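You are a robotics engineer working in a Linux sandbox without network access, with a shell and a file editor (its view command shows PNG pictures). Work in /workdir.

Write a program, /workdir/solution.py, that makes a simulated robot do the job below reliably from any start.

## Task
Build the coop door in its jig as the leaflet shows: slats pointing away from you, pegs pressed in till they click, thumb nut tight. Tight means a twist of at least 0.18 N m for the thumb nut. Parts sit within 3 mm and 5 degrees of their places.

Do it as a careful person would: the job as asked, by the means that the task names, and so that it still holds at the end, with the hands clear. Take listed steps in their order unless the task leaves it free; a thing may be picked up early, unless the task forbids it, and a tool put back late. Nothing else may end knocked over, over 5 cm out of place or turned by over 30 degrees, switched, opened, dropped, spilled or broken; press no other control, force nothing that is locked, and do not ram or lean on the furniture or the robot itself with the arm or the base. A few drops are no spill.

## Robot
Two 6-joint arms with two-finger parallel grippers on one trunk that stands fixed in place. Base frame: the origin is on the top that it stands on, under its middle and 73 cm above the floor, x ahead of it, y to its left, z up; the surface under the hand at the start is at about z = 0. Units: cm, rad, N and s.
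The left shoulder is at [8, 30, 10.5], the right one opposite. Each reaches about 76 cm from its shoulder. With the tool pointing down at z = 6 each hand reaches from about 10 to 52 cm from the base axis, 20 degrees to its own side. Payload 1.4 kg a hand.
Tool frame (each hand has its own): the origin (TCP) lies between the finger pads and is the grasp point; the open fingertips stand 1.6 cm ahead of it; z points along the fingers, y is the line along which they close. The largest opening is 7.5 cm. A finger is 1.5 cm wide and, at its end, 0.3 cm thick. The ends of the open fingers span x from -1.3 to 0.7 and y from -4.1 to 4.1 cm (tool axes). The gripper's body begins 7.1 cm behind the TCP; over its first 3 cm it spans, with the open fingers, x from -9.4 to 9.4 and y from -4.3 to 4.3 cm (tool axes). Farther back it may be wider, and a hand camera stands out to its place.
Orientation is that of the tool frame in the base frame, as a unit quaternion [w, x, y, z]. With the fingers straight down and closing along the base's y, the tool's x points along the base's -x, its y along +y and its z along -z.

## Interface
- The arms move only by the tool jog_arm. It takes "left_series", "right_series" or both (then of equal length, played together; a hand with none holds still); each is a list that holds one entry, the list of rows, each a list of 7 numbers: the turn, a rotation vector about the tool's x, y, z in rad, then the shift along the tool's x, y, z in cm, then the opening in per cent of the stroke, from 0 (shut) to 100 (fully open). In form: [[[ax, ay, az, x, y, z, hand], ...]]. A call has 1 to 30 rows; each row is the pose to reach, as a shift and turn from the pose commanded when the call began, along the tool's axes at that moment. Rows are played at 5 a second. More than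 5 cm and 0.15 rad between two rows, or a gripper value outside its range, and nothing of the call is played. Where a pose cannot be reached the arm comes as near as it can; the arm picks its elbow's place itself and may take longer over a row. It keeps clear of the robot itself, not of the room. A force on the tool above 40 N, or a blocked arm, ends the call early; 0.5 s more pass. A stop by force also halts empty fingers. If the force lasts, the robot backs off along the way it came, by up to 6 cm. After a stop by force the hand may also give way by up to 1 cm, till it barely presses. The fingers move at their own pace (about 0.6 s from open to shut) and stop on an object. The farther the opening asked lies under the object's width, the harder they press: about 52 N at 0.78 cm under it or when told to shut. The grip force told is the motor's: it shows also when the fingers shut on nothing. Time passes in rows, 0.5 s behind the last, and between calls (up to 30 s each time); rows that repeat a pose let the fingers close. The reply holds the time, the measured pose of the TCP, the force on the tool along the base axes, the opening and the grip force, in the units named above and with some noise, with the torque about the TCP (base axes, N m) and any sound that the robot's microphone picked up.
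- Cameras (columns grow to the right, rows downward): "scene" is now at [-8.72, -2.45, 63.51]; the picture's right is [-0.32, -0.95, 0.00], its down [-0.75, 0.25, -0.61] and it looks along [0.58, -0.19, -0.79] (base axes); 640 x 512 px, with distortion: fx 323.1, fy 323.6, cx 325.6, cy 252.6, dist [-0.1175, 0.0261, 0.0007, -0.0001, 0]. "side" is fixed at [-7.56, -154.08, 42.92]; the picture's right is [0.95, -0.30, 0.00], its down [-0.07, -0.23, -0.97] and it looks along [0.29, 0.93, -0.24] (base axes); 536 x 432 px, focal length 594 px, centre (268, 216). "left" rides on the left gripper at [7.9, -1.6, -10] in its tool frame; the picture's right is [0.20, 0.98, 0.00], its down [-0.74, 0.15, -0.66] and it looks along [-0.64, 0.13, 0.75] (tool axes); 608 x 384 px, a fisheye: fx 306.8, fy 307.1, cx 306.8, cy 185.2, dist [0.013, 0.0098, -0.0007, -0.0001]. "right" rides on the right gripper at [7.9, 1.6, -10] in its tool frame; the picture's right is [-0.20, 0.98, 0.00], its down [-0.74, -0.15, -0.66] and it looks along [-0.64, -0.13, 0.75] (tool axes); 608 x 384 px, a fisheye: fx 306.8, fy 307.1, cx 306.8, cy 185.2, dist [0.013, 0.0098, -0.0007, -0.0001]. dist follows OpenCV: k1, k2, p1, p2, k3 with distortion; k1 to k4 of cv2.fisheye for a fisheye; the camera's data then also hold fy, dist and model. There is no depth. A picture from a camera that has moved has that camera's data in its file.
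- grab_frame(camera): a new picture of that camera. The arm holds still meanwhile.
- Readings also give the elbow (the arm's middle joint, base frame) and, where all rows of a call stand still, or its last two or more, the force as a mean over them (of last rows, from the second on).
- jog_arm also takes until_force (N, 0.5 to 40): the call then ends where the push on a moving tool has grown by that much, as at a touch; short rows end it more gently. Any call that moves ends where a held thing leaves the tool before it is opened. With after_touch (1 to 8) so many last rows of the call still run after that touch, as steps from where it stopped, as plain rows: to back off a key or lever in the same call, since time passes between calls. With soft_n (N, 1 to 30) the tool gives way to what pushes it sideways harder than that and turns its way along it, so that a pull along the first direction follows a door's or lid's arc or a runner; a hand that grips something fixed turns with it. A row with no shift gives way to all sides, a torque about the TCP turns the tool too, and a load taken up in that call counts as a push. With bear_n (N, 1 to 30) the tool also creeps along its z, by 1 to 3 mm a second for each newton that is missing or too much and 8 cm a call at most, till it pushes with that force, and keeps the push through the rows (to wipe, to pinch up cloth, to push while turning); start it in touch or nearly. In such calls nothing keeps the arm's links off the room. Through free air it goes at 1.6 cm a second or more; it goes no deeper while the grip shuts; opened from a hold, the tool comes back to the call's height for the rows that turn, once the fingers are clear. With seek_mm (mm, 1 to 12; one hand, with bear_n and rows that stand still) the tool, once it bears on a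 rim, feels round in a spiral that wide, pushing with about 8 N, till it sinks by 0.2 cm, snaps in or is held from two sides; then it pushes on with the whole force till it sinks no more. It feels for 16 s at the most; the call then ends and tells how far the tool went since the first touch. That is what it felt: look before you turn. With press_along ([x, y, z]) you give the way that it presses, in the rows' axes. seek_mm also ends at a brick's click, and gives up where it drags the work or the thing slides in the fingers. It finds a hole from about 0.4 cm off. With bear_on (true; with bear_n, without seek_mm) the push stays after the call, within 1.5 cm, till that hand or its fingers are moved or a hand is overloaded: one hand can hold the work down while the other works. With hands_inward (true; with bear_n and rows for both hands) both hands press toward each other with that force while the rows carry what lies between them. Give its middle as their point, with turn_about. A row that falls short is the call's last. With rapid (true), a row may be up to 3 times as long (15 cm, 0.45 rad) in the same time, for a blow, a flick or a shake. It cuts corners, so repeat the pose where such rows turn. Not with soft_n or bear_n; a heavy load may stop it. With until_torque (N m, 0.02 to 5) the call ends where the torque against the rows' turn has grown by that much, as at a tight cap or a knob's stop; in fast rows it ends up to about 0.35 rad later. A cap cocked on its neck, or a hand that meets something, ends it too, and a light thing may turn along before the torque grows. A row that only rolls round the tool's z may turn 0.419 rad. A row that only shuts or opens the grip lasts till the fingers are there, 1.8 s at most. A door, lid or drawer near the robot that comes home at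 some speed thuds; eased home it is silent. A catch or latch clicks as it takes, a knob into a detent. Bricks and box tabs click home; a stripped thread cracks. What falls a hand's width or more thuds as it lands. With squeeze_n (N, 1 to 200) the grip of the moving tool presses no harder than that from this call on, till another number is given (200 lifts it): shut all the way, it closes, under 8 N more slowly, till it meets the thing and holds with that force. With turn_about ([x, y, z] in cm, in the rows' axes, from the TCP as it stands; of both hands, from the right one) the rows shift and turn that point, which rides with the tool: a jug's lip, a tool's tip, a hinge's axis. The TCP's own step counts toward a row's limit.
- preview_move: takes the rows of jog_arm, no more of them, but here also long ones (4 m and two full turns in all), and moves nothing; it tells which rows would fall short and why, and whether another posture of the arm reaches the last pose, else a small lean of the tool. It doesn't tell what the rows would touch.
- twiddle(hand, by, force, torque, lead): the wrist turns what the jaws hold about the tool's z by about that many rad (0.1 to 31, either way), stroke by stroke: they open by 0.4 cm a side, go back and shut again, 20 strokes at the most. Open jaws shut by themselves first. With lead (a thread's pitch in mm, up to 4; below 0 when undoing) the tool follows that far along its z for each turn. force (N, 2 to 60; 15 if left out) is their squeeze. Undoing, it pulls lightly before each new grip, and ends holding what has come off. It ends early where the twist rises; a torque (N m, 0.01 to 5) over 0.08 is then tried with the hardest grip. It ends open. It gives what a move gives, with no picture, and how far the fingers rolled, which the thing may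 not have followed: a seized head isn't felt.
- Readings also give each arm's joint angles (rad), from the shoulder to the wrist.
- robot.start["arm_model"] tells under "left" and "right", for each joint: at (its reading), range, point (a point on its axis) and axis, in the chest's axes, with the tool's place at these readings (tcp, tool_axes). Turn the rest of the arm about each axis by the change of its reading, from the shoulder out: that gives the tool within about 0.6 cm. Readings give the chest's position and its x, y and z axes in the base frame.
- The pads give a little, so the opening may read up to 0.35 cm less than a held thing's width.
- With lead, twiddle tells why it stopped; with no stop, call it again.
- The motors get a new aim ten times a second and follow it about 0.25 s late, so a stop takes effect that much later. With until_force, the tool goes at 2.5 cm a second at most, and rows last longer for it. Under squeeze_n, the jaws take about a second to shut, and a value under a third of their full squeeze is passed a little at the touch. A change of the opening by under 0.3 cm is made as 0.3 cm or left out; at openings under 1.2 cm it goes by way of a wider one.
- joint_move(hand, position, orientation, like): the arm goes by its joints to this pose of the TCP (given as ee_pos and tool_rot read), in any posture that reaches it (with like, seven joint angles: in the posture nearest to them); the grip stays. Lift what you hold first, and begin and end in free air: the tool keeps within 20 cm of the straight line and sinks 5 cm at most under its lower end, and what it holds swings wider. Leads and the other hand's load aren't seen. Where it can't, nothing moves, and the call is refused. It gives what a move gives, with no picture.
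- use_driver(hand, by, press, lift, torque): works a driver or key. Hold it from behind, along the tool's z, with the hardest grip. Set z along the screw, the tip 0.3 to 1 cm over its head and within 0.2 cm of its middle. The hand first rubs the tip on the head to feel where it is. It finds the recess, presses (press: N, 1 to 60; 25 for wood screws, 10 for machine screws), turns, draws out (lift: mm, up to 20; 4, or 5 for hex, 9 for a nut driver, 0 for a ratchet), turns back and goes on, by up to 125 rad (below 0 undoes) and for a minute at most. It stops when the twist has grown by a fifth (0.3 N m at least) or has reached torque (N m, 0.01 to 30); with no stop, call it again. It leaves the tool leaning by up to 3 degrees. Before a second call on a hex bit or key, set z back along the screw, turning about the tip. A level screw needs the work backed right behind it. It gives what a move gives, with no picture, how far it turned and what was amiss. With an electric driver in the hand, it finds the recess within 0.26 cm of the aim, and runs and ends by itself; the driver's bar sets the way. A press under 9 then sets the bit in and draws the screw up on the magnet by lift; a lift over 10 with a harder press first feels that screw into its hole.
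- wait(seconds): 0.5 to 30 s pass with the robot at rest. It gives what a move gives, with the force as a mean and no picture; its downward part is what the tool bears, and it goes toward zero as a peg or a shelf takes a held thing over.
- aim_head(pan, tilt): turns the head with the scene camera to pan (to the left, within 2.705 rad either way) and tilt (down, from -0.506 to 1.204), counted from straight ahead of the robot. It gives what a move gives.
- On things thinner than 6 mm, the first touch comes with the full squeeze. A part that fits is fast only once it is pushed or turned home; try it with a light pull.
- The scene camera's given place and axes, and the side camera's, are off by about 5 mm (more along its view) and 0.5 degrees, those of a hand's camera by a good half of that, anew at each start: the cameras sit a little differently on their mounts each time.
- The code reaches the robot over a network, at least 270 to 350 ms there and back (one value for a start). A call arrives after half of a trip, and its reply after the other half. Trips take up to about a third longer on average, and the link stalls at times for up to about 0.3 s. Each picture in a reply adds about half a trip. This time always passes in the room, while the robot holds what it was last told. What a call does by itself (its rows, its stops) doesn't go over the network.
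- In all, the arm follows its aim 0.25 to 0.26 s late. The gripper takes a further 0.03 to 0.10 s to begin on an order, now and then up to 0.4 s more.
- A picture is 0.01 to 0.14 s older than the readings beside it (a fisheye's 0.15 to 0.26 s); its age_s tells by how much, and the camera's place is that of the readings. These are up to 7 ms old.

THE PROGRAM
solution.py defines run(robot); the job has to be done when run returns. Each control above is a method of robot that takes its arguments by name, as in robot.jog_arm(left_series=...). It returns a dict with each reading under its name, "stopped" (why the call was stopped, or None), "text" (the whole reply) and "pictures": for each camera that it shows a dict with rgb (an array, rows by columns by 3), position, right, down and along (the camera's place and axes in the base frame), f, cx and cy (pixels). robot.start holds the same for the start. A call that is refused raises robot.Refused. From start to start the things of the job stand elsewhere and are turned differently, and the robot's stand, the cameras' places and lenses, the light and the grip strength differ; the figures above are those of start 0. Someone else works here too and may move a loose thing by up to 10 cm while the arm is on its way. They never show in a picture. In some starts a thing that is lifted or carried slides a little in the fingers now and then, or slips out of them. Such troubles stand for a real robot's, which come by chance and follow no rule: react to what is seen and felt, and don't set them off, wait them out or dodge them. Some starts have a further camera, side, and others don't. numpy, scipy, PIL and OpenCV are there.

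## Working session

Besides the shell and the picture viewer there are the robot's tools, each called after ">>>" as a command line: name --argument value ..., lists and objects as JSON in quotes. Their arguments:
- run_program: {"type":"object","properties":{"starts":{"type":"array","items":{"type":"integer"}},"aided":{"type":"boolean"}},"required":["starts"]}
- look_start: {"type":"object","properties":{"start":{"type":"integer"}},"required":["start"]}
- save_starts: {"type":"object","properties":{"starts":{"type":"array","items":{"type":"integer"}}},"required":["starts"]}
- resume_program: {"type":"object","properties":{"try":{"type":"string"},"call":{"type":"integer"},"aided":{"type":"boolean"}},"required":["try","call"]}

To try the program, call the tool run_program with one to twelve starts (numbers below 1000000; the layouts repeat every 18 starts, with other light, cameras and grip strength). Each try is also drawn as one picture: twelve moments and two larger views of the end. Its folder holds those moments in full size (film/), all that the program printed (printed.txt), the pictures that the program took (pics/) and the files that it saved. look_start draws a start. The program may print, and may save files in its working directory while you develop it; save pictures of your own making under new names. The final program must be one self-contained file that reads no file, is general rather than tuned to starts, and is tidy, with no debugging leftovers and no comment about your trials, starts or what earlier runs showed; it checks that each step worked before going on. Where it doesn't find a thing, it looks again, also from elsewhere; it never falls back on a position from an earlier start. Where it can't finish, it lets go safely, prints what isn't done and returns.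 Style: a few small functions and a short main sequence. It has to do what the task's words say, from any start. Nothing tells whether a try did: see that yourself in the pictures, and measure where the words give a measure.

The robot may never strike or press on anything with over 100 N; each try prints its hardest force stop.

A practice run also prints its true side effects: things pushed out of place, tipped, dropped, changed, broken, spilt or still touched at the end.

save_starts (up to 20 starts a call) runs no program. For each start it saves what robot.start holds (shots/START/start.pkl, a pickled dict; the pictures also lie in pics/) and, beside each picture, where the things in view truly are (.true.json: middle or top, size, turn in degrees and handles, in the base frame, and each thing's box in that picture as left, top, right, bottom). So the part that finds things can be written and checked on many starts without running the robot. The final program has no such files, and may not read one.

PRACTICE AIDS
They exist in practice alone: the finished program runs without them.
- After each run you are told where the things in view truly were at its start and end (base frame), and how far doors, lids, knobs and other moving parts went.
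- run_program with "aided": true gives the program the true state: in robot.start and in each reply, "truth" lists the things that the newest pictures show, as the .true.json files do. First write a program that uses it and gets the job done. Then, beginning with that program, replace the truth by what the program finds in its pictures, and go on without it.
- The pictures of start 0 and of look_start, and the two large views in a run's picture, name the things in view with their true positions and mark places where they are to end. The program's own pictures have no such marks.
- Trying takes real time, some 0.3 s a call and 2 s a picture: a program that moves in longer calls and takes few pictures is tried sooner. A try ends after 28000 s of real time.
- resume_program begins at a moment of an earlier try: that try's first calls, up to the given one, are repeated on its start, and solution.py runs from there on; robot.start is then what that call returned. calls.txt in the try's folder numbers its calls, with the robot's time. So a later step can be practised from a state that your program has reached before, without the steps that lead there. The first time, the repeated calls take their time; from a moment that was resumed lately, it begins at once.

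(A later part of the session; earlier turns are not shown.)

```bash
cd /workdir && cat src/80_steps.py src/90_main.py; cat dev/build.sh dev/e7.py dev/tail.py; ls shots runs | tr '\n' ' '
```

```text
# ---------------------------------------------------------------- the steps

TIGHT = 0.32      # N m on the nut, with a margin over the 0.18 asked
TAPS = sorted(zip(*combos(range(-3, 4), range(-3, 4))), key=lambda tap: np.hypot(tap[0] - 0.1, 1.2 * tap[1]))


def glide(held, goals, pace=0.5, rock=0.6):
    """Takes a held thing through poses, whatever it touches, and rocks it there. Returns how far above the last it stays."""
    arm = held.arm
    rows = arm.rows(arm.solve(held.tool_for(np.array(goals)), arm.q)[0], pace)
    ahead = rows + FRICTION * np.tanh(np.diff([arm.q] + rows, axis=0) / 0.0005)
    arm.play(list(ahead) + (arm.shake(rows[-1], rock) if rock else rows[-1:]))
    print('   glide', (held.where() - goals[-1])[:3, 3], np.degrees(twist(inv(goals[-1]) @ held.where())[:3]), 'F', arm.read('wrist_force'), arm.read('ft_torque'), arm.read('gripper_width'))      # DEV
    if abs(arm.read("gripper_width") - held.width) > 0.5:
        raise Lost
    return (held.where() - goals[-1])[2, 3]


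def best_seat(bench, seats, height=0.0):
    """Of some poses that are all right for the held thing, the handiest, as judged at a height above them."""
    held = bench.held
    tools = held.tool_for(up(height) @ seats)
    score = rate(held.arm, tools, held.width + 1, bench.solids()) - np.abs(held.arm.solve(tools)[0][:, 5]) / 50
    return seats[score.argmax()]


def aside(held, goal, ahead, left=0.0, above=0.0):
    """The goal, shifted away from the hand's camera, to its left and upward."""
    yaw = heading(held.tool_for(goal)) + 180
    return flat(0, 0, 0, yaw) @ flat(ahead, left, above) @ flat(0, 0, 0, -yaw) @ goal


def enter(held, mouth, step, dip, tries):
    """Lowers a part into its hole or onto its stud, tapping round the place till it dips. Returns the pose at the mouth."""
    for ahead, left in TAPS[:tries]:
        goal = aside(held, mouth, step * ahead, step * left)
        held.arm.settle(held.tool_for(up(0.4) @ goal))
        if glide(held, [up(-dip) @ goal], 0.3, 0.5) < 0.47 * dip:
            return goal
        glide(held, [up(0.5) @ goal], rock=0)
    raise Lost


def misplaced(kind, M, seat):
    turned = abs(wrap(heading(M) - heading(seat), kind.period))
    return turned > 3 or np.abs(carry(M, kind.points) - carry(seat, kind.points)).max() > 0.45


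def leave(bench, seat, *astray):
    """Lets the held part go and looks at it. If it isn't at its seat, as at one of the poses 'astray', takes it up again."""
    held = bench.held
    let_go(bench, 0.9)
    M = bench.inspect(held.kind, [seat, *astray])
    if not misplaced(held.kind, M, seat):
        bench.fixed += [(seat, piece) for piece in held.kind.pieces]
    elif take(bench, held.arm, held.kind, M, inv(held.pose), held.width + 1.1):
        raise Lost
    else:
        raise Trouble(f"the {held.kind.name} lies askew")


def fit_brace(bench):
    """Pushes the brace's far end into its corner, then swings the other against the frame's long side and lowers it there."""
    held = fetch(bench, BRACE)
    seat = best_seat(bench, bench.frame @ flat(0, 0, BRACE_SEAT, np.array([-58.0, 122.0])), 3)
    way = -np.sign(held.pose[0, 0])
    tip = flat(way * BRACE.length / 2, 0)

    def slanted(ahead, height, pitch, yaw=0.0, roll=0.0):
        shift = flat(way * ahead, way * max(ahead, 0) / 4, height, yaw)
        return seat @ tip @ shift @ about(1, way * pitch) @ about(0, way * roll) @ inv(tip)

    bring(bench, slanted(-1, 2.5, 7, -2), False)
    held.arm.settle(held.tool_for(slanted(-1, 0.7, 6, -2)))
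    glide(held, [slanted(1.2, 0.7, 6, -2)], 0.3)
    glide(held, [slanted(1.2, 1.0, -0.8, yaw, 4) for yaw in (-2.5, 3)], 0.2)
    glide(held, [slanted(1.2, 1.0, -0.8, 2.2)], 0.2)
    if glide(held, [slanted(1.0, -0.1, -0.5, 1.5), slanted(0.3, -0.2, 0)], 0.3) > 0.45:
        raise Lost
    leave(bench, seat, slanted(0, 0, 3.3))


def fit_slat(bench, groove):
    """Draws a slat back against the stop and lowers it into its groove."""
    held, seat = fetch(bench, SLAT), bench.frame @ flat(0, groove, FRAME_TOP)
    bring(bench, seat @ flat(0.6, 3, 2.5))
    measure_hold(bench, [1.0, 0.1, 0.15, 0, 0.05, 0.01])
    held.arm.move(held.tool_for(seat @ flat(0.6, 0, 2)))
    held.arm.settle(held.tool_for(seat @ flat(0.6, 0, 0.6)))
    glide(held, [seat @ flat(-0.7, 0, 0.5)])
    glide(held, [seat @ flat(-0.7, y, -0.15) for y in (0, 0.6, -0.6, 0)], 0.3)
    glide(held, [seat @ flat(-0.4, 0, -0.05)])
    leave(bench, seat)


def sink(held, mouth):
    """Pushes a peg on through its slat into the frame, steering against the wrist's give and stirring where it catches."""
    upright, steer = mouth @ PEG_LYING, np.zeros(6)
    for depth, radius in ((1.5, 0), (1.9, 0), (2.2, 0), (2.4, 0), (2.2, 0.4), (2.4, 0.6), (2.6, 0)):
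        way = np.c_[np.r_[circle(radius, 6 if radius else 0), [(0, 0)]], np.full(7 if radius else 1, -depth)]
        glide(held, upright @ pose(way + steer[3:], steer[:3]) @ inv(PEG_LYING), 0.3, 0.5)
        off = twist(inv(upright) @ held.where() @ PEG_LYING)
        print('   sink', depth, radius, off * [57.3, 57.3, 57.3, 1, 1, 1])      # DEV
        if not -1.6 < off[5] < -0.88:
            break
        steer -= off * [0.8, 0.8, 0, 0.8, 0.8, 0]
    glide(held, [up(off[5] + 0.1) @ mouth], 0.3, 0.5)
    if off[5] > -0.88:
        raise Lost


def stand_peg(bench, mouth):
    """Brings a peg to its hole and sets its tip into the slat. Returns the peg's pose at the hole's mouth."""
    held = fetch(bench, PEG)
    goal = best_seat(bench, flat(*mouth, np.arange(0, 360, 10.0)) @ inv(PEG_LYING), -1.75)
    bring(bench, aside(held, goal, 2.7, 0, 0.9))
    place = find_hole(measure_hold(bench, [0.02, 0.02, 0.5, 0, 0, 0]), flat(*mouth))
    print('   hole', None if place is None else place - mouth)      # DEV
    if place is None:
        raise Lost
    return enter(held, aside(held, pose(place - mouth) @ goal, 0.11), 0.22, 0.85, 2)


def press(bench, place):
    """Presses a standing peg with the shut fingers' ends till it clicks. Returns how far above its home they got."""
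    arm, steer = bench.right, np.zeros(2)
    yaw, tilt = combos(np.arange(0, 360, 30), [0, 5, 10, 15])
    tools = tool(*place, DOOR_TOP + 1.2, yaw, tilt) @ pose([-0.2, 0, -1.6])
    home = tools[(rate(arm, tools, 0, bench.solids()) - norm((tools - arm.aim())[:, :3, :3], axis=(1, 2)) / 20 - tilt / 30).argmax()]
    arm.opening = 0
    bench.travel(arm, up(3) @ home)
    arm.settle(up(1.8) @ home)
    for depth in np.arange(-0.8, 2.5, 0.35):
        clicked = "snap" in arm.sounds
        moved = arm.move(flat(*steer, -depth) @ home, 0.3)
        off, force = (arm.where() - home)[:3, 3], arm.read("wrist_force")[2]
        steer = np.clip(steer - 0.6 * off[:2], -0.9, 0.9)
        print('   press %.1f' % depth, off, arm.read('wrist_force'), arm.sounds, round(heading(home) + 180), round(np.degrees(np.arccos(-home[2, 2]))))      # DEV
        if clicked or not moved or force > 32 or norm(off[:2]) > 0.6 or off[2] < -0.7:
            break
    arm.move(up(HOVER) @ home, 1.2)
    return off[2]


def fit_peg(bench, hole):
    """Stands a peg in its hole and presses it home. One that doesn't click is taken by its head and set in anew."""
    arm, mouth = bench.right, carry(bench.frame, [[*hole[:2], DOOR_TOP]])[0]
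    if bench.standing is None:
        goal, arm.sounds = stand_peg(bench, mouth), ""
    else:
        goal, stands, grip = bench.standing
        if take(bench, arm, PEG, stands, grip, PEG.width + 1.2):
            bench.standing = None
    if bench.held:
        sink(bench.held, goal)
        bench.standing = goal, bench.held.where(), inv(bench.held.pose)
        let_go(bench, 0.9)
    height = press(bench, (goal @ PEG_LYING)[:2, 3])
    if "snap" in arm.sounds or height < -0.7:
        bench.standing = None
    if "snap" not in arm.sounds:
        raise Lost
    bench.fixed.append((flat(*mouth[:2], DOOR_TOP - 2.6), UPRIGHT_PEG[0]))


def fit_button(bench):
    """Slips the turn button down the stud, along the slats."""
    held = fetch(bench, BUTTON)
    seat = best_seat(bench, bench.frame @ flat(*STUD, BOSS_TOP, np.array([0.0, 180.0])), 3)
    mouth = up(STUD_TOP - BOSS_TOP) @ seat
    bring(bench, up(0.9) @ mouth)
    measure_hold(bench, [1, 0.02, 0.02, 0, 0.03, 0.01])
    goal = enter(held, mouth, 0.14, 0.65, 31)
    for depth in (1.7, STUD_TOP - BOSS_TOP + 0.1):
        if glide(held, [up(-depth) @ goal], 0.3) > 0.5:
            raise Lost
    bench.stud = held.where()[:2, 3]
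    leave(bench, seat)


def roll(arm, place, begin, end, **options):
    """Turns the upright tool about its own axis, from one yaw to another."""
    rows = arm.rows(arm.solve(tool(*place, np.linspace(begin, end, int(abs(end - begin) / 6.5) + 2)[1:]))[0], 1)
    return arm.play(rows + rows[-1:], **options)


def regrip(arm, place, yaw):
    """Lets the nut go and takes it by other flats, as far back as the wrist allows. Returns the new yaw."""
    back = yaw + 45 * ((100 - yaw) // 45)
    arm.grip(NUT.width + 1)
    roll(arm, place, yaw, back)
    arm.settle(tool(*place, back))
    if abs(arm.grip(0) - NUT.width) > 0.6:
        raise Trouble("the thumb nut isn't on its stud")
    return back


def screw_down(arm, place):
    """Turns the nut stroke by stroke till it seats, then little by little till it is tight."""
    yaw, drag = regrip(arm, place, -90.0), [0.08]
    for _ in range(30):
        if roll(arm, place, yaw, -90, until_torque=0.12):
            drag.append(arm.read("ft_torque")[2])
            print('   stroke', arm.where()[:3, 3] - place, arm.read('wrist_force'), arm.read('ft_torque'), arm.read('gripper_width'))      # DEV
            yaw = regrip(arm, place, -90.0)
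            continue
        yaw, twists = wrap(heading(arm.where()) + 180), [0, 0]
        yaw = regrip(arm, place, yaw) if yaw < -40 else yaw
        for yaw in yaw - np.arange(2, 48, 2.5):
            q = arm.solve(tool(*place, yaw), arm.q)[0]
            arm.play([q] + arm.shake(q, 0.5))
            twists.append(arm.read("ft_torque")[2] - np.median(drag))
            print('   tight %.1f %.1f %.2f' % (yaw, wrap(heading(arm.where()) + 180), twists[-1]), arm.read('wrist_force'), arm.read('gripper_width'), arm.sounds)      # DEV
            if np.mean(twists[-2:]) > TIGHT:
                return
        yaw = regrip(arm, place, yaw)
    raise Trouble("the thumb nut doesn't get tight")


def fit_nut(bench):
    """Starts the thumb nut on the stud and screws it down."""
    held, seat = fetch(bench, NUT), bench.frame @ flat(*STUD, BOSS_TOP)
    mouth = flat(*bench.stud, STUD_TOP, heading(tool(0, 0, 0) @ held.pose))
    bring(bench, up(0.9) @ mouth)
    measure_hold(bench, [1, 0.02, 0.02, 0, 0, 0])
    goal = enter(held, mouth, 0.14, 0.65, 31)
    glide(held, [up(-1.0) @ goal], 0.3, 0.5)
    try:
        roll(held.arm, np.r_[goal[:2, 3], held.tool_for(up(-0.9) @ goal)[2, 3]], 0, -90, until_torque=0.12)
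        screw_down(held.arm, np.r_[goal[:2, 3], BOSS_TOP + BUTTON.height + 2.3])
    finally:
        let_go(bench, 1.3)
    bench.fixed.append((up(BUTTON.height) @ seat, NUT.points))
    if misplaced(BUTTON, bench.inspect(BUTTON, [seat]), seat):
        raise Trouble("the turn button has turned with the nut")


# ---------------------------------------------------------------- the job

def persist(bench, step, *args):
    """Does a step, anew where it miscarries."""
    for _ in range(6):
        try:
            free_hand(bench)
            return step(bench, *args)
        except Lost:
            print('   LOST', _tb.format_exc().split('\n')[-5:-3])      # DEV
    raise Trouble("it keeps going wrong")


STEPS = ([("survey", Bench.survey), ("brace", fit_brace)]
         + [(f"slat {number}", fit_slat, groove) for number, groove in enumerate(GROOVES, 1)]
         + [(f"peg {number}", fit_peg, hole) for number, hole in enumerate(HOLES, 1)]
         + [("turn button", fit_button), ("thumb nut", fit_nut)])


def stand_clear(bench):
    """Lays down what is still held and draws both arms back."""
    for action in (free_hand, lambda _: bench.park(bench.right), lambda _: bench.park(bench.left)):
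        try:
            action(bench)
        except (Lost, Trouble, bench.robot.Refused):
            print("An arm couldn't be drawn back all the way.")


def run(robot):
    bench, steps = Bench(robot), list(STEPS)
    try:
        while steps:
            persist(bench, *steps[0][1:])
            steps.pop(0)
    except Exception as reason:
        print(f"Not done: {', '.join(step[0] for step in steps)} ({reason}).")
    stand_clear(bench)
#!/bin/bash
# usage: dev/build.sh [extra files...]   (dev build, with logger)
cd /workdir; cat src/[0-9]*.py "$@" dev/tail.py > solution.py; python3 -m py_compile solution.py && wc -l solution.py


def run(robot):
    bench = Bench(robot)
    for name, *step in STEPS:
        print('STEP', name)
        try: persist(bench, *step)
        except (Trouble, robot.Refused) as e:
            print('TROUBLE', name, e); _print('TROUBLE', name, e)
            DEV['bad'] = DEV.get('bad', 0) + 1
            if name in ('survey', 'turn button') or DEV['bad'] > 1: break
        if name == 'survey': print('frame', bench.frame[:2, 3], [t.kind.name[-4:] for t in bench.things])
        report(bench, name, {'survey': 'xx', 'turn button': 'ut', 'thumb nut': 'ut'}.get(name, name.split()[0]))
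    else:
        if DEV.get('strip'):
            arm = bench.right; place = np.r_[bench.stud, 8.6]; arm.opening = 4.8; bench.fixed.pop()
            bench.travel(arm, tool(*bench.stud, 12, 90), settle=True); arm.settle(tool(*place, 90)); print('width', arm.grip(0))
            for yaw in np.arange(85, -90, -5.0):
                q = arm.solve(tool(*place, yaw), arm.q)[0]; arm.play([q] + arm.shake(q, 0.5))
                print('strip %.0f %.1f' % (yaw, wrap(heading(arm.where()) + 180)), arm.read('ft_torque')[2], arm.read('gripper_width'), arm.sounds)
                if 'crack' in arm.sounds: break
            arm.grip(4); arm.move(up(3) @ arm.aim())
    stand_clear(bench)


# ---------------------------------------------------------------- DEV
import pickle as _pk, time as _tm, traceback as _tb
class Logger:
    def __init__(s, robot): s._r = robot; s.start = robot.start; s.log = []; s.Refused = robot.Refused; s.truth = robot.start.get('truth')
    def __getattr__(s, name):
        def call(**k):
            r = getattr(s._r, name)(**k)
            e = dict(r); e['pictures'] = {c: {a: b for a, b in p.items() if a != 'rgb'} for c, p in (r.get('pictures') or {}).items()}
            s.log.append(dict(name=name, args=k, reply=e))
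            if r.get('truth'): s.truth = r['truth']
            if r.get('stopped'): print('  [%d] %s stopped: %s' % (len(s.log), name, r['stopped']))
            return r
        return call
_run = run
DEV = {}
_print = print
np.set_printoptions(suppress=True, linewidth=220, precision=2)
def print(*a):
    with open('out.txt', 'a') as f: _print('[%d]' % len(DEV['robot'].log), *a, file=f)
def run(robot):
    r = Logger(robot); DEV['robot'] = r; t = _tm.process_time()
    try: _run(r)
    except Exception as e: print(_tb.format_exc()); _print('CRASH', repr(e)[:100])
    finally:
        _pk.dump(dict(start=robot.start, log=r.log, extra={k: v for k, v in DEV.items() if k != 'robot'}), open('log.pkl', 'wb'))
        _print('calls', len(r.log), 'cpu %.0f' % (_tm.process_time() - t))
runs: 002_start2 003_start2 004_start0 004_start5 005_start0 006_start10 006_start5 006_start7 007_start10 007_start23 007_start7 008_start2 008_start23 009_start16 009_start17 009_start2 009_start8 010_start2 011_start16 011_start17 011_start2 011_start8 012_start16 012_start17 012_start2 013_start17 014_start17 015_start17 016_start17 017_start17 018_start1 018_start5 018_start7 018_start9 019_start1 019_start9 020_start9 021_start1 021_start16 021_start2 021_start5 021_start7 021_start9 022_start18 022_start20 022_start21 022_start22 022_start24 022_start25 022_start26 022_start28 022_start29 022_start32 022_start34 022_start35 023_start18 023_start22 023_start28 023_start34 024_start20 024_start21 024_start24 024_start25 024_start26 024_start34 025_start21 026_start21 027_start21 027_start26 027_start29 027_start32 027_start34 027_start35 028_start21 029_start32 030_start36 030_start37 030_start40 030_start41 030_start42 030_start45 030_start46 030_start48 030_start49 030_start51  shots: 0 1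 10 11 12 13 14 15 16 17 2 3 4 5 6 7 8 9 
```

>>> save_starts --starts '[100,101,102,103,104,105,106,107,108,109,110,111,112,113,114,115,116,117,118,119]'

```text
shots/100: start.pkl, pics/000_scene.true.json, pics/000_right.true.json, pics/000_left.true.json, pics/000_side.true.json
shots/101: start.pkl, pics/000_scene.true.json, pics/000_right.true.json, pics/000_left.true.json, pics/000_side.true.json
shots/102: start.pkl, pics/000_scene.true.json, pics/000_right.true.json, pics/000_left.true.json, pics/000_side.true.json
shots/103: start.pkl, pics/000_scene.true.json, pics/000_right.true.json, pics/000_left.true.json, pics/000_side.true.json
shots/104: start.pkl, pics/000_scene.true.json, pics/000_right.true.json, pics/000_left.true.json, pics/000_side.true.json
shots/105: start.pkl, pics/000_scene.true.json, pics/000_right.true.json, pics/000_left.true.json, pics/000_side.true.json
shots/106: start.pkl, pics/000_scene.true.json, pics/000_right.true.json, pics/000_left.true.json, pics/000_side.true.json
shots/107: start.pkl, pics/000_scene.true.json, pics/000_right.true.json, pics/000_left.true.json, pics/000_side.true.json
shots/108: start.pkl, pics/000_scene.true.json, pics/000_right.true.json, pics/000_left.true.json, pics/000_side.true.json
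shots/109: start.pkl, pics/000_scene.true.json, pics/000_right.true.json, pics/000_left.true.json, pics/000_side.true.json
shots/110: start.pkl, pics/000_scene.true.json, pics/000_right.true.json, pics/000_left.true.json, pics/000_side.true.json
shots/111: start.pkl, pics/000_scene.true.json, pics/000_right.true.json, pics/000_left.true.json, pics/000_side.true.json
shots/112: start.pkl, pics/000_scene.true.json, pics/000_right.true.json, pics/000_left.true.json, pics/000_side.true.json
shots/113: start.pkl, pics/000_scene.true.json, pics/000_right.true.json, pics/000_left.true.json, pics/000_side.true.json
shots/114: start.pkl, pics/000_scene.true.json, pics/000_right.true.json, pics/000_left.true.json, pics/000_side.true.json
shots/115: start.pkl, pics/000_scene.true.json, pics/000_right.true.json, pics/000_left.true.json, pics/000_side.true.json
shots/116: start.pkl, pics/000_scene.true.json, pics/000_right.true.json, pics/000_left.true.json, pics/000_side.true.json
shots/117: start.pkl, pics/000_scene.true.json, pics/000_right.true.json, pics/000_left.true.json, pics/000_side.true.json
shots/118: start.pkl, pics/000_scene.true.json, pics/000_right.true.json, pics/000_left.true.json, pics/000_side.true.json
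shots/119: start.pkl, pics/000_scene.true.json, pics/000_right.true.json, pics/000_left.true.json, pics/000_side.true.json
```

```bash
cd /workdir && for r in runs/030_*; do echo == $r; grep -h -E "LOST|TROUBLE|stopped" $r/out.txt | grep -v "torque" | cut -c1-200; grep tight $r/out.txt | tail -3 | cut -c1-90; done
```

```text
== runs/030_start36
[510]    LOST ['    held = pick(bench, thing, plan)', '  File "solution.py", line 1160, in pick']
[677]    tight -24.4 -20.4 0.28 [-2.1, 0.3, 0.1] 2.51 snap
[678]    tight -26.9 -22.9 0.35 [3.2, 1.2, 1.6] 2.51 snap
[679]    tight -29.4 -25.3 0.30 [-4.7, -0.3, 0.3] 2.51 snap
== runs/030_start37
[300]    LOST ['    return step(bench, *args)', '  File "solution.py", line 1445, in fit_peg']
[700]    tight -29.9 -25.8 0.20 [-2.5, 0.6, -0.4] 2.51 snap
[701]    tight -32.4 -28.1 0.31 [-3.1, 1.7, 0.0] 2.51 snap
[702]    tight -34.9 -30.2 0.38 [1.1, 1.2, 1.9] 2.51 snap
== runs/030_start40
[709]    tight -31.8 -27.5 0.29 [4.1, 0.8, 1.2] 2.5 snap
[710]    tight -34.3 -30.0 0.34 [7.0, -1.6, 3.6] 2.53 snap
[711]    tight -36.8 -32.1 0.39 [6.7, -0.1, 3.0] 2.53 snap
== runs/030_start41
[313]    LOST ['    held = pick(bench, thing, plan)', '  File "solution.py", line 1160, in pick']
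[363]    LOST ['    held = pick(bench, thing, plan)', '  File "solution.py", line 1160, in pick']
[379]    LOST ['    held = pick(bench, thing, plan)', '  File "solution.py", line 1160, in pick']
[474]    LOST ['    held = pick(bench, thing, plan)', '  File "solution.py", line 1160, in pick']
[788]    tight -34.3 -28.0 0.27 [-5.2, 1.1, 0.0] 2.51 snap
[789]    tight -36.8 -30.5 0.27 [-5.3, 2.8, -0.1] 2.53 snap
[790]    tight -39.3 -32.9 0.40 [-5.0, 0.5, 0.4] 2.53 snap
== runs/030_start42
[99]   [99] jog_arm stopped: stopped in row 5 (right hand): the held thing left the tool; the commanded pose is now the measured one
[99]    LOST ['           ~~~~~~~~~^^^^^^^^^^^^^^^^^^^^^^^^^^^^^^^^^^^^^^^^^^^^^^^^^^^^^^^^', '  File "solution.py", line 374, in play']
[733]    tight -29.0 -24.5 0.24 [1.9, -1.2, 1.3] 2.51 snap
[734]    tight -31.5 -26.6 0.38 [4.8, -0.3, 3.1] 2.51 snap
[735]    tight -34.0 -29.3 0.37 [-1.0, 1.7, 0.4] 2.51 snap
== runs/030_start45
[206]    LOST ['    held = pick(bench, thing, plan)', '  File "solution.py", line 1168, in pick']
[213]    LOST ['    held = pick(bench, thing, plan)', '  File "solution.py", line 1160, in pick']
[258]    LOST ['    held = pick(bench, thing, plan)', '  File "solution.py", line 1160, in pick']
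[725]    tight -35.1 -30.7 0.30 [7.0, 0.0, 6.2] 2.52 snap
[726]    tight -37.6 -32.8 0.34 [2.3, 0.5, 3.1] 2.52 snap
[727]    tight -40.1 -35.2 0.41 [0.5, -0.2, 3.8] 2.52 snap
== runs/030_start46
[8] TROUBLE survey the frame, the leaflet and the slats aren't to be seen
== runs/030_start48
[429]    LOST ['    held = pick(bench, thing, plan)', '  File "solution.py", line 1160, in pick']
[689]    tight -50.8 -46.6 0.30 [4.8, 0.8, -1.1] 2.53 snap
[690]    tight -53.3 -48.7 0.33 [1.2, 0.1, -0.2] 2.53 snap
[691]    tight -55.8 -51.2 0.37 [-3.2, 1.5, -0.5] 2.53 snap
== runs/030_start49
[116]    LOST ['    held = pick(bench, thing, plan)', '  File "solution.py", line 1160, in pick']
[713]    tight -28.3 -23.8 0.25 [-3.2, 0.2, 0.0] 2.51 snap
[714]    tight -30.8 -26.0 0.32 [0.6, 1.6, 0.2] 2.51 snap
[715]    tight -33.3 -28.6 0.33 [1.7, 0.7, -0.2] 2.51 snap
== runs/030_start51
[209]   [209] jog_arm stopped: stopped in row 5 (left hand): the held thing left the tool; the commanded pose is now the measured one
[209]    LOST ['           ~~~~~~~~~^^^^^^^^^^^^^^^^^^^^^^^^^^^^^^^^^^^^^^^^^^^^^^^^^^^^^^^^', '  File "solution.py", line 374, in play']
[760]    tight -26.9 -22.5 0.26 [-2.7, -1.2, -0.1] 2.51 snap
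[761]    tight -29.4 -25.0 0.36 [4.0, 0.8, 1.6] 2.51 snap
[762]    tight -31.9 -27.2 0.39 [1.1, 2.1, 0.0] 2.51 snap
```

```bash
cd /workdir && for r in runs/030_start{36,41,45,48,49}; do echo == $r; grep -h -B3 -A2 -E "LOST" $r/out.txt | grep -v "torque" | cut -c1-170; done; grep -B14 -A3 LOST runs/030_start37/out.txt | cut -c1-170
```

```text
== runs/030_start36
[502]    press 0.9 [-0.09 -0.14 -0.19] [-2.9, 1.2, 22.3] snap 120 0
[504] peg 7 [('n peg', [27.5, -22.1, 4.0], -176.0, 0), ('n peg', [46.5, -28.4, 4.0], -102.0, 0), ('n peg', [27.5, -28.3, 4.0], -117.0, 0), ('n peg', [46.5, -16.0, 4.0], 1
[504] STEP peg 8
[510]    LOST ['    held = pick(bench, thing, plan)', '  File "solution.py", line 1160, in pick']
[519]    take peg [ 27.6  -38.02   0.  ] -7 off [0.01 0.09 0.04] width 3.7
[531]    take peg [ 27.89 -42.33   0.  ] 25 off [0.   0.02 0.01] width 1.43
== runs/030_start41
[305]    press 1.3 [-0.15  0.04 -0.21] [-6.2, -2.3, 15.6] snap 270 0
[307] peg 2 [('n peg', [46.5, -28.4, 4.0], -144.0, 0), ('n peg', [46.5, -22.1, 4.0], -121.0, 0)]
[307] STEP peg 3
[313]    LOST ['    held = pick(bench, thing, plan)', '  File "solution.py", line 1160, in pick']
[319]    take peg [ 16.34 -64.79   0.  ] -96 off [ 0.05 -0.1   0.06] width 1.46
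[323]    hold peg shown 0.41 agreed 0.89 [-0.   -0.   -0.   -0.   -0.    0.08]
--
[345] peg 3 [('n peg', [46.5, -28.3, 4.0], -144.0, 0), ('n peg', [46.5, -22.1, 4.0], -121.0, 0), ('n peg', [46.5, -15.9, 4.0], -92.0, 1)]
[345] STEP peg 4
[353]    take peg [ 48.05 -56.     0.  ] -143 off [ 0.08 -0.01  0.15] width 1.42
[363]    LOST ['    held = pick(bench, thing, plan)', '  File "solution.py", line 1160, in pick']
[369]    take peg [ 30.33 -43.58   0.  ] -5 off [ 0.07 -0.08  0.04] width 1.44
[379]    LOST ['    held = pick(bench, thing, plan)', '  File "solution.py", line 1160, in pick']
[385]    take peg [ 30.19 -44.13   0.  ] -30 off [ 0.17 -0.09  0.07] width 1.42
[396]    take peg [ 30.23 -43.99   0.  ] 30 off [ 0.04 -0.07  0.04] width 1.42
--
[442]    take peg [ 17.47 -49.18   0.  ] -96 off [0.03 0.01 0.01] width 1.44
[453]    take peg [ 17.59 -49.34   0.  ] -101 off [-0.09  0.01 -0.04] width 1.46
[464]    take peg [ 17.32 -49.15   0.  ] -94 off [-0.    0.01 -0.01] width 1.44
[474]    LOST ['    held = pick(bench, thing, plan)', '  File "solution.py", line 1160, in pick']
[480]    take peg [ 16.86 -49.12   0.  ] -86 off [0.05 0.05 0.03] width 1.44
[492]    take peg [ 17.02 -49.06   0.  ] -1 off [ 0.05 -0.23 -0.01] width 1.42
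== runs/030_start45
[194] STEP slat 4
[203]    take slat [37.51 33.6   0.  ] 165 off [ 0.   -0.05  0.04] width 4.73
[204]    hold slat shown 0.00 agreed 0.15 [-0.   -0.07 -0.19  0.14 -0.02  0.06]
[206]    LOST ['    held = pick(bench, thing, plan)', '  File "solution.py", line 1168, in pick']
[213]    LOST ['    held = pick(bench, thing, plan)', '  File "solution.py", line 1160, in pick']
[221]    take slat [29.5  30.03  0.  ] 164 off [ 0.07 -0.04 -0.09] width 4.73
[222]    hold slat shown 0.00 agreed 0.15 [ 0.   -0.13 -0.44  0.21 -0.03  0.04]
--
[251]    inspect slat ['0.95'] [0.   0.   0.06 0.03 0.06 0.  ]
[252] slat 4 [(' slat', [37.0, -28.4, 4.0], -90.0, 0), (' slat', [37.0, -22.2, 4.0], -90.0, 0), (' slat', [37.1, -15.9, 4.0], -90.0, 0), (' slat', [37.0, -9.7, 4.0], -90.
[252] STEP peg 1
[258]    LOST ['    held = pick(bench, thing, plan)', '  File "solution.py", line 1160, in pick']
[264]    take peg [ 14.   -60.88   0.  ] -114 off [ 0.03 -0.09  0.09] width 1.44
[268]    hold peg shown 0.41 agreed 0.89 [ 0.    0.   -0.    0.   -0.    0.05]
== runs/030_start48
[419]    press 0.6 [-0.16  0.   -0.13] [-1.8, -4.1, 21.8] snap 270 0
[421] peg 5 [('n peg', [46.5, -22.2, 4.0], 120.0, 0), ('n peg', [46.5, -9.8, 4.0], -110.0, 0), ('n peg', [46.5, -28.4, 4.0], -99.0, 0), ('n peg', [46.5, -16.0, 4.0], 128.
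[421] STEP peg 6
[429]    LOST ['    held = pick(bench, thing, plan)', '  File "solution.py", line 1160, in pick']
[437]    take peg [  1.93 -43.2    0.  ] 150 off [-0.14 -0.    0.09] width 1.46
[449]    take peg [  5.9  -51.87   0.  ] -148 off [ 0.03  0.05 -0.05] width 1.45
== runs/030_start49
[109]    inspect brace ['0.91', '0.65'] [0.   0.   0.05 0.08 0.11 0.  ]
[110] brace [('brace', [37.1, -19.0, 2.5], -58.0, 0)]
[110] STEP slat 1
[116]    LOST ['    held = pick(bench, thing, plan)', '  File "solution.py", line 1160, in pick']
[124]    take slat [30.9  6.9  0. ] -1 off [0.02 0.09 0.01] width 4.69
[125]    hold slat shown 0.62 agreed 1.00 [ 0.    0.02 -0.37 -0.14 -0.03  0.02]
[283]    sink 1.9 0 [-0.2   0.57  0.29 -0.07 -0.04 -1.48]
[284]    glide [ 0.15 -0.12  0.59] [-0.35  1.4  -0.31] F [-5.6, -2.2, 1.7] [-0.03, -0.06, -0.01] 1.44
[284]    sink 2.2 0 [-0.18  0.72  0.28 -0.14 -0.04 -1.62]
[285]    glide [ 0.02 -0.04  0.2 ] [-0.19  0.58 -0.23] F [-2.8, -3.0, -1.0] [-0.02, -0.05, -0.04] 1.44
[290]    press -0.8 [ 0.11 -0.17  1.16] [1.3, 2.5, 5.5]  120 0
[291]    press -0.5 [ 0.19 -0.06  0.86] [4.2, 2.5, 8.0]  120 0
[292]    press -0.1 [ 0.17 -0.07  0.75] [2.3, 1.9, 12.8]  120 0
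[293]    press 0.2 [ 0.17 -0.07  0.69] [1.0, 2.8, 16.1]  120 0
[294]    press 0.6 [ 0.13 -0.04  0.64] [-0.7, 2.1, 19.8]  120 0
[295]    press 0.9 [ 0.12 -0.03  0.53] [-3.2, 2.9, 22.2]  120 0
[296]    press 1.3 [ 0.05 -0.09  0.31] [-2.5, 2.8, 25.2]  120 0
[297]    press 1.6 [ 0.02 -0.09  0.03] [-2.3, 2.7, 24.8]  120 0
[298]    press 2.0 [ 0.01 -0.1  -0.12] [-2.9, 2.8, 29.9]  120 0
[299]    press 2.3 [-0.03 -0.09 -0.25] [-4.0, 4.6, 35.9]  120 0
[300]    LOST ['    return step(bench, *args)', '  File "solution.py", line 1445, in fit_peg']
[305]    take peg [ 45.67 -21.86   5.05] 109 off [0.1  0.01 0.07] width 1.44
[306]    glide [ 0.14 -0.12  0.18] [-0.1   0.55 -0.26] F [5.3, 4.8, 1.2] [-0.04, 0.01, -0.02] 1.44
[306]    sink 1.5 0 [-0.27  0.55  0.05 -0.17 -0.1  -1.32]
```

>>> save_starts --starts '[120,121,122,123,124,125,126,127,128,129,130,131,132,133,134,135,136,137,138,139]'

```text
shots/120: start.pkl, pics/000_scene.true.json, pics/000_right.true.json, pics/000_left.true.json, pics/000_side.true.json
shots/121: start.pkl, pics/000_scene.true.json, pics/000_right.true.json, pics/000_left.true.json, pics/000_side.true.json
shots/122: start.pkl, pics/000_scene.true.json, pics/000_right.true.json, pics/000_left.true.json, pics/000_side.true.json
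shots/123: start.pkl, pics/000_scene.true.json, pics/000_right.true.json, pics/000_left.true.json, pics/000_side.true.json
shots/124: start.pkl, pics/000_scene.true.json, pics/000_right.true.json, pics/000_left.true.json, pics/000_side.true.json
shots/125: start.pkl, pics/000_scene.true.json, pics/000_right.true.json, pics/000_left.true.json, pics/000_side.true.json
shots/126: start.pkl, pics/000_scene.true.json, pics/000_right.true.json, pics/000_left.true.json, pics/000_side.true.json
shots/127: start.pkl, pics/000_scene.true.json, pics/000_right.true.json, pics/000_left.true.json, pics/000_side.true.json
shots/128: start.pkl, pics/000_scene.true.json, pics/000_right.true.json, pics/000_left.true.json, pics/000_side.true.json
shots/129: start.pkl, pics/000_scene.true.json, pics/000_right.true.json, pics/000_left.true.json, pics/000_side.true.json
shots/130: start.pkl, pics/000_scene.true.json, pics/000_right.true.json, pics/000_left.true.json, pics/000_side.true.json
shots/131: start.pkl, pics/000_scene.true.json, pics/000_right.true.json, pics/000_left.true.json, pics/000_side.true.json
shots/132: start.pkl, pics/000_scene.true.json, pics/000_right.true.json, pics/000_left.true.json, pics/000_side.true.json
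shots/133: start.pkl, pics/000_scene.true.json, pics/000_right.true.json, pics/000_left.true.json, pics/000_side.true.json
shots/134: start.pkl, pics/000_scene.true.json, pics/000_right.true.json, pics/000_left.true.json, pics/000_side.true.json
shots/135: start.pkl, pics/000_scene.true.json, pics/000_right.true.json, pics/000_left.true.json, pics/000_side.true.json
shots/136: start.pkl, pics/000_scene.true.json, pics/000_right.true.json, pics/000_left.true.json, pics/000_side.true.json
shots/137: start.pkl, pics/000_scene.true.json, pics/000_right.true.json, pics/000_left.true.json, pics/000_side.true.json
shots/138: start.pkl, pics/000_scene.true.json, pics/000_right.true.json, pics/000_left.true.json, pics/000_side.true.json
shots/139: start.pkl, pics/000_scene.true.json, pics/000_right.true.json, pics/000_left.true.json, pics/000_side.true.json
```

>>> save_starts --starts '[46,141,142,143,144,145,146,147,148,149,150,151,152,153,154,155,156,157,158,159]'

```text
shots/46: start.pkl, pics/000_scene.true.json, pics/000_right.true.json, pics/000_left.true.json, pics/000_side.true.json
shots/141: start.pkl, pics/000_scene.true.json, pics/000_right.true.json, pics/000_left.true.json, pics/000_side.true.json
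shots/142: start.pkl, pics/000_scene.true.json, pics/000_right.true.json, pics/000_left.true.json, pics/000_side.true.json
shots/143: start.pkl, pics/000_scene.true.json, pics/000_right.true.json, pics/000_left.true.json, pics/000_side.true.json
shots/144: start.pkl, pics/000_scene.true.json, pics/000_right.true.json, pics/000_left.true.json, pics/000_side.true.json
shots/145: start.pkl, pics/000_scene.true.json, pics/000_right.true.json, pics/000_left.true.json, pics/000_side.true.json
shots/146: start.pkl, pics/000_scene.true.json, pics/000_right.true.json, pics/000_left.true.json, pics/000_side.true.json
shots/147: start.pkl, pics/000_scene.true.json, pics/000_right.true.json, pics/000_left.true.json, pics/000_side.true.json
shots/148: start.pkl, pics/000_scene.true.json, pics/000_right.true.json, pics/000_left.true.json, pics/000_side.true.json
shots/149: start.pkl, pics/000_scene.true.json, pics/000_right.true.json, pics/000_left.true.json, pics/000_side.true.json
shots/150: start.pkl, pics/000_scene.true.json, pics/000_right.true.json, pics/000_left.true.json, pics/000_side.true.json
shots/151: start.pkl, pics/000_scene.true.json, pics/000_right.true.json, pics/000_left.true.json, pics/000_side.true.json
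shots/152: start.pkl, pics/000_scene.true.json, pics/000_right.true.json, pics/000_left.true.json, pics/000_side.true.json
shots/153: start.pkl, pics/000_scene.true.json, pics/000_right.true.json, pics/000_left.true.json, pics/000_side.true.json
shots/154: start.pkl, pics/000_scene.true.json, pics/000_right.true.json, pics/000_left.true.json, pics/000_side.true.json
shots/155: start.pkl, pics/000_scene.true.json, pics/000_right.true.json, pics/000_left.true.json, pics/000_side.true.json
shots/156: start.pkl, pics/000_scene.true.json, pics/000_right.true.json, pics/000_left.true.json, pics/000_side.true.json
shots/157: start.pkl, pics/000_scene.true.json, pics/000_right.true.json, pics/000_left.true.json, pics/000_side.true.json
shots/158: start.pkl, pics/000_scene.true.json, pics/000_right.true.json, pics/000_left.true.json, pics/000_side.true.json
shots/159: start.pkl, pics/000_scene.true.json, pics/000_right.true.json, pics/000_left.true.json, pics/000_side.true.json
```

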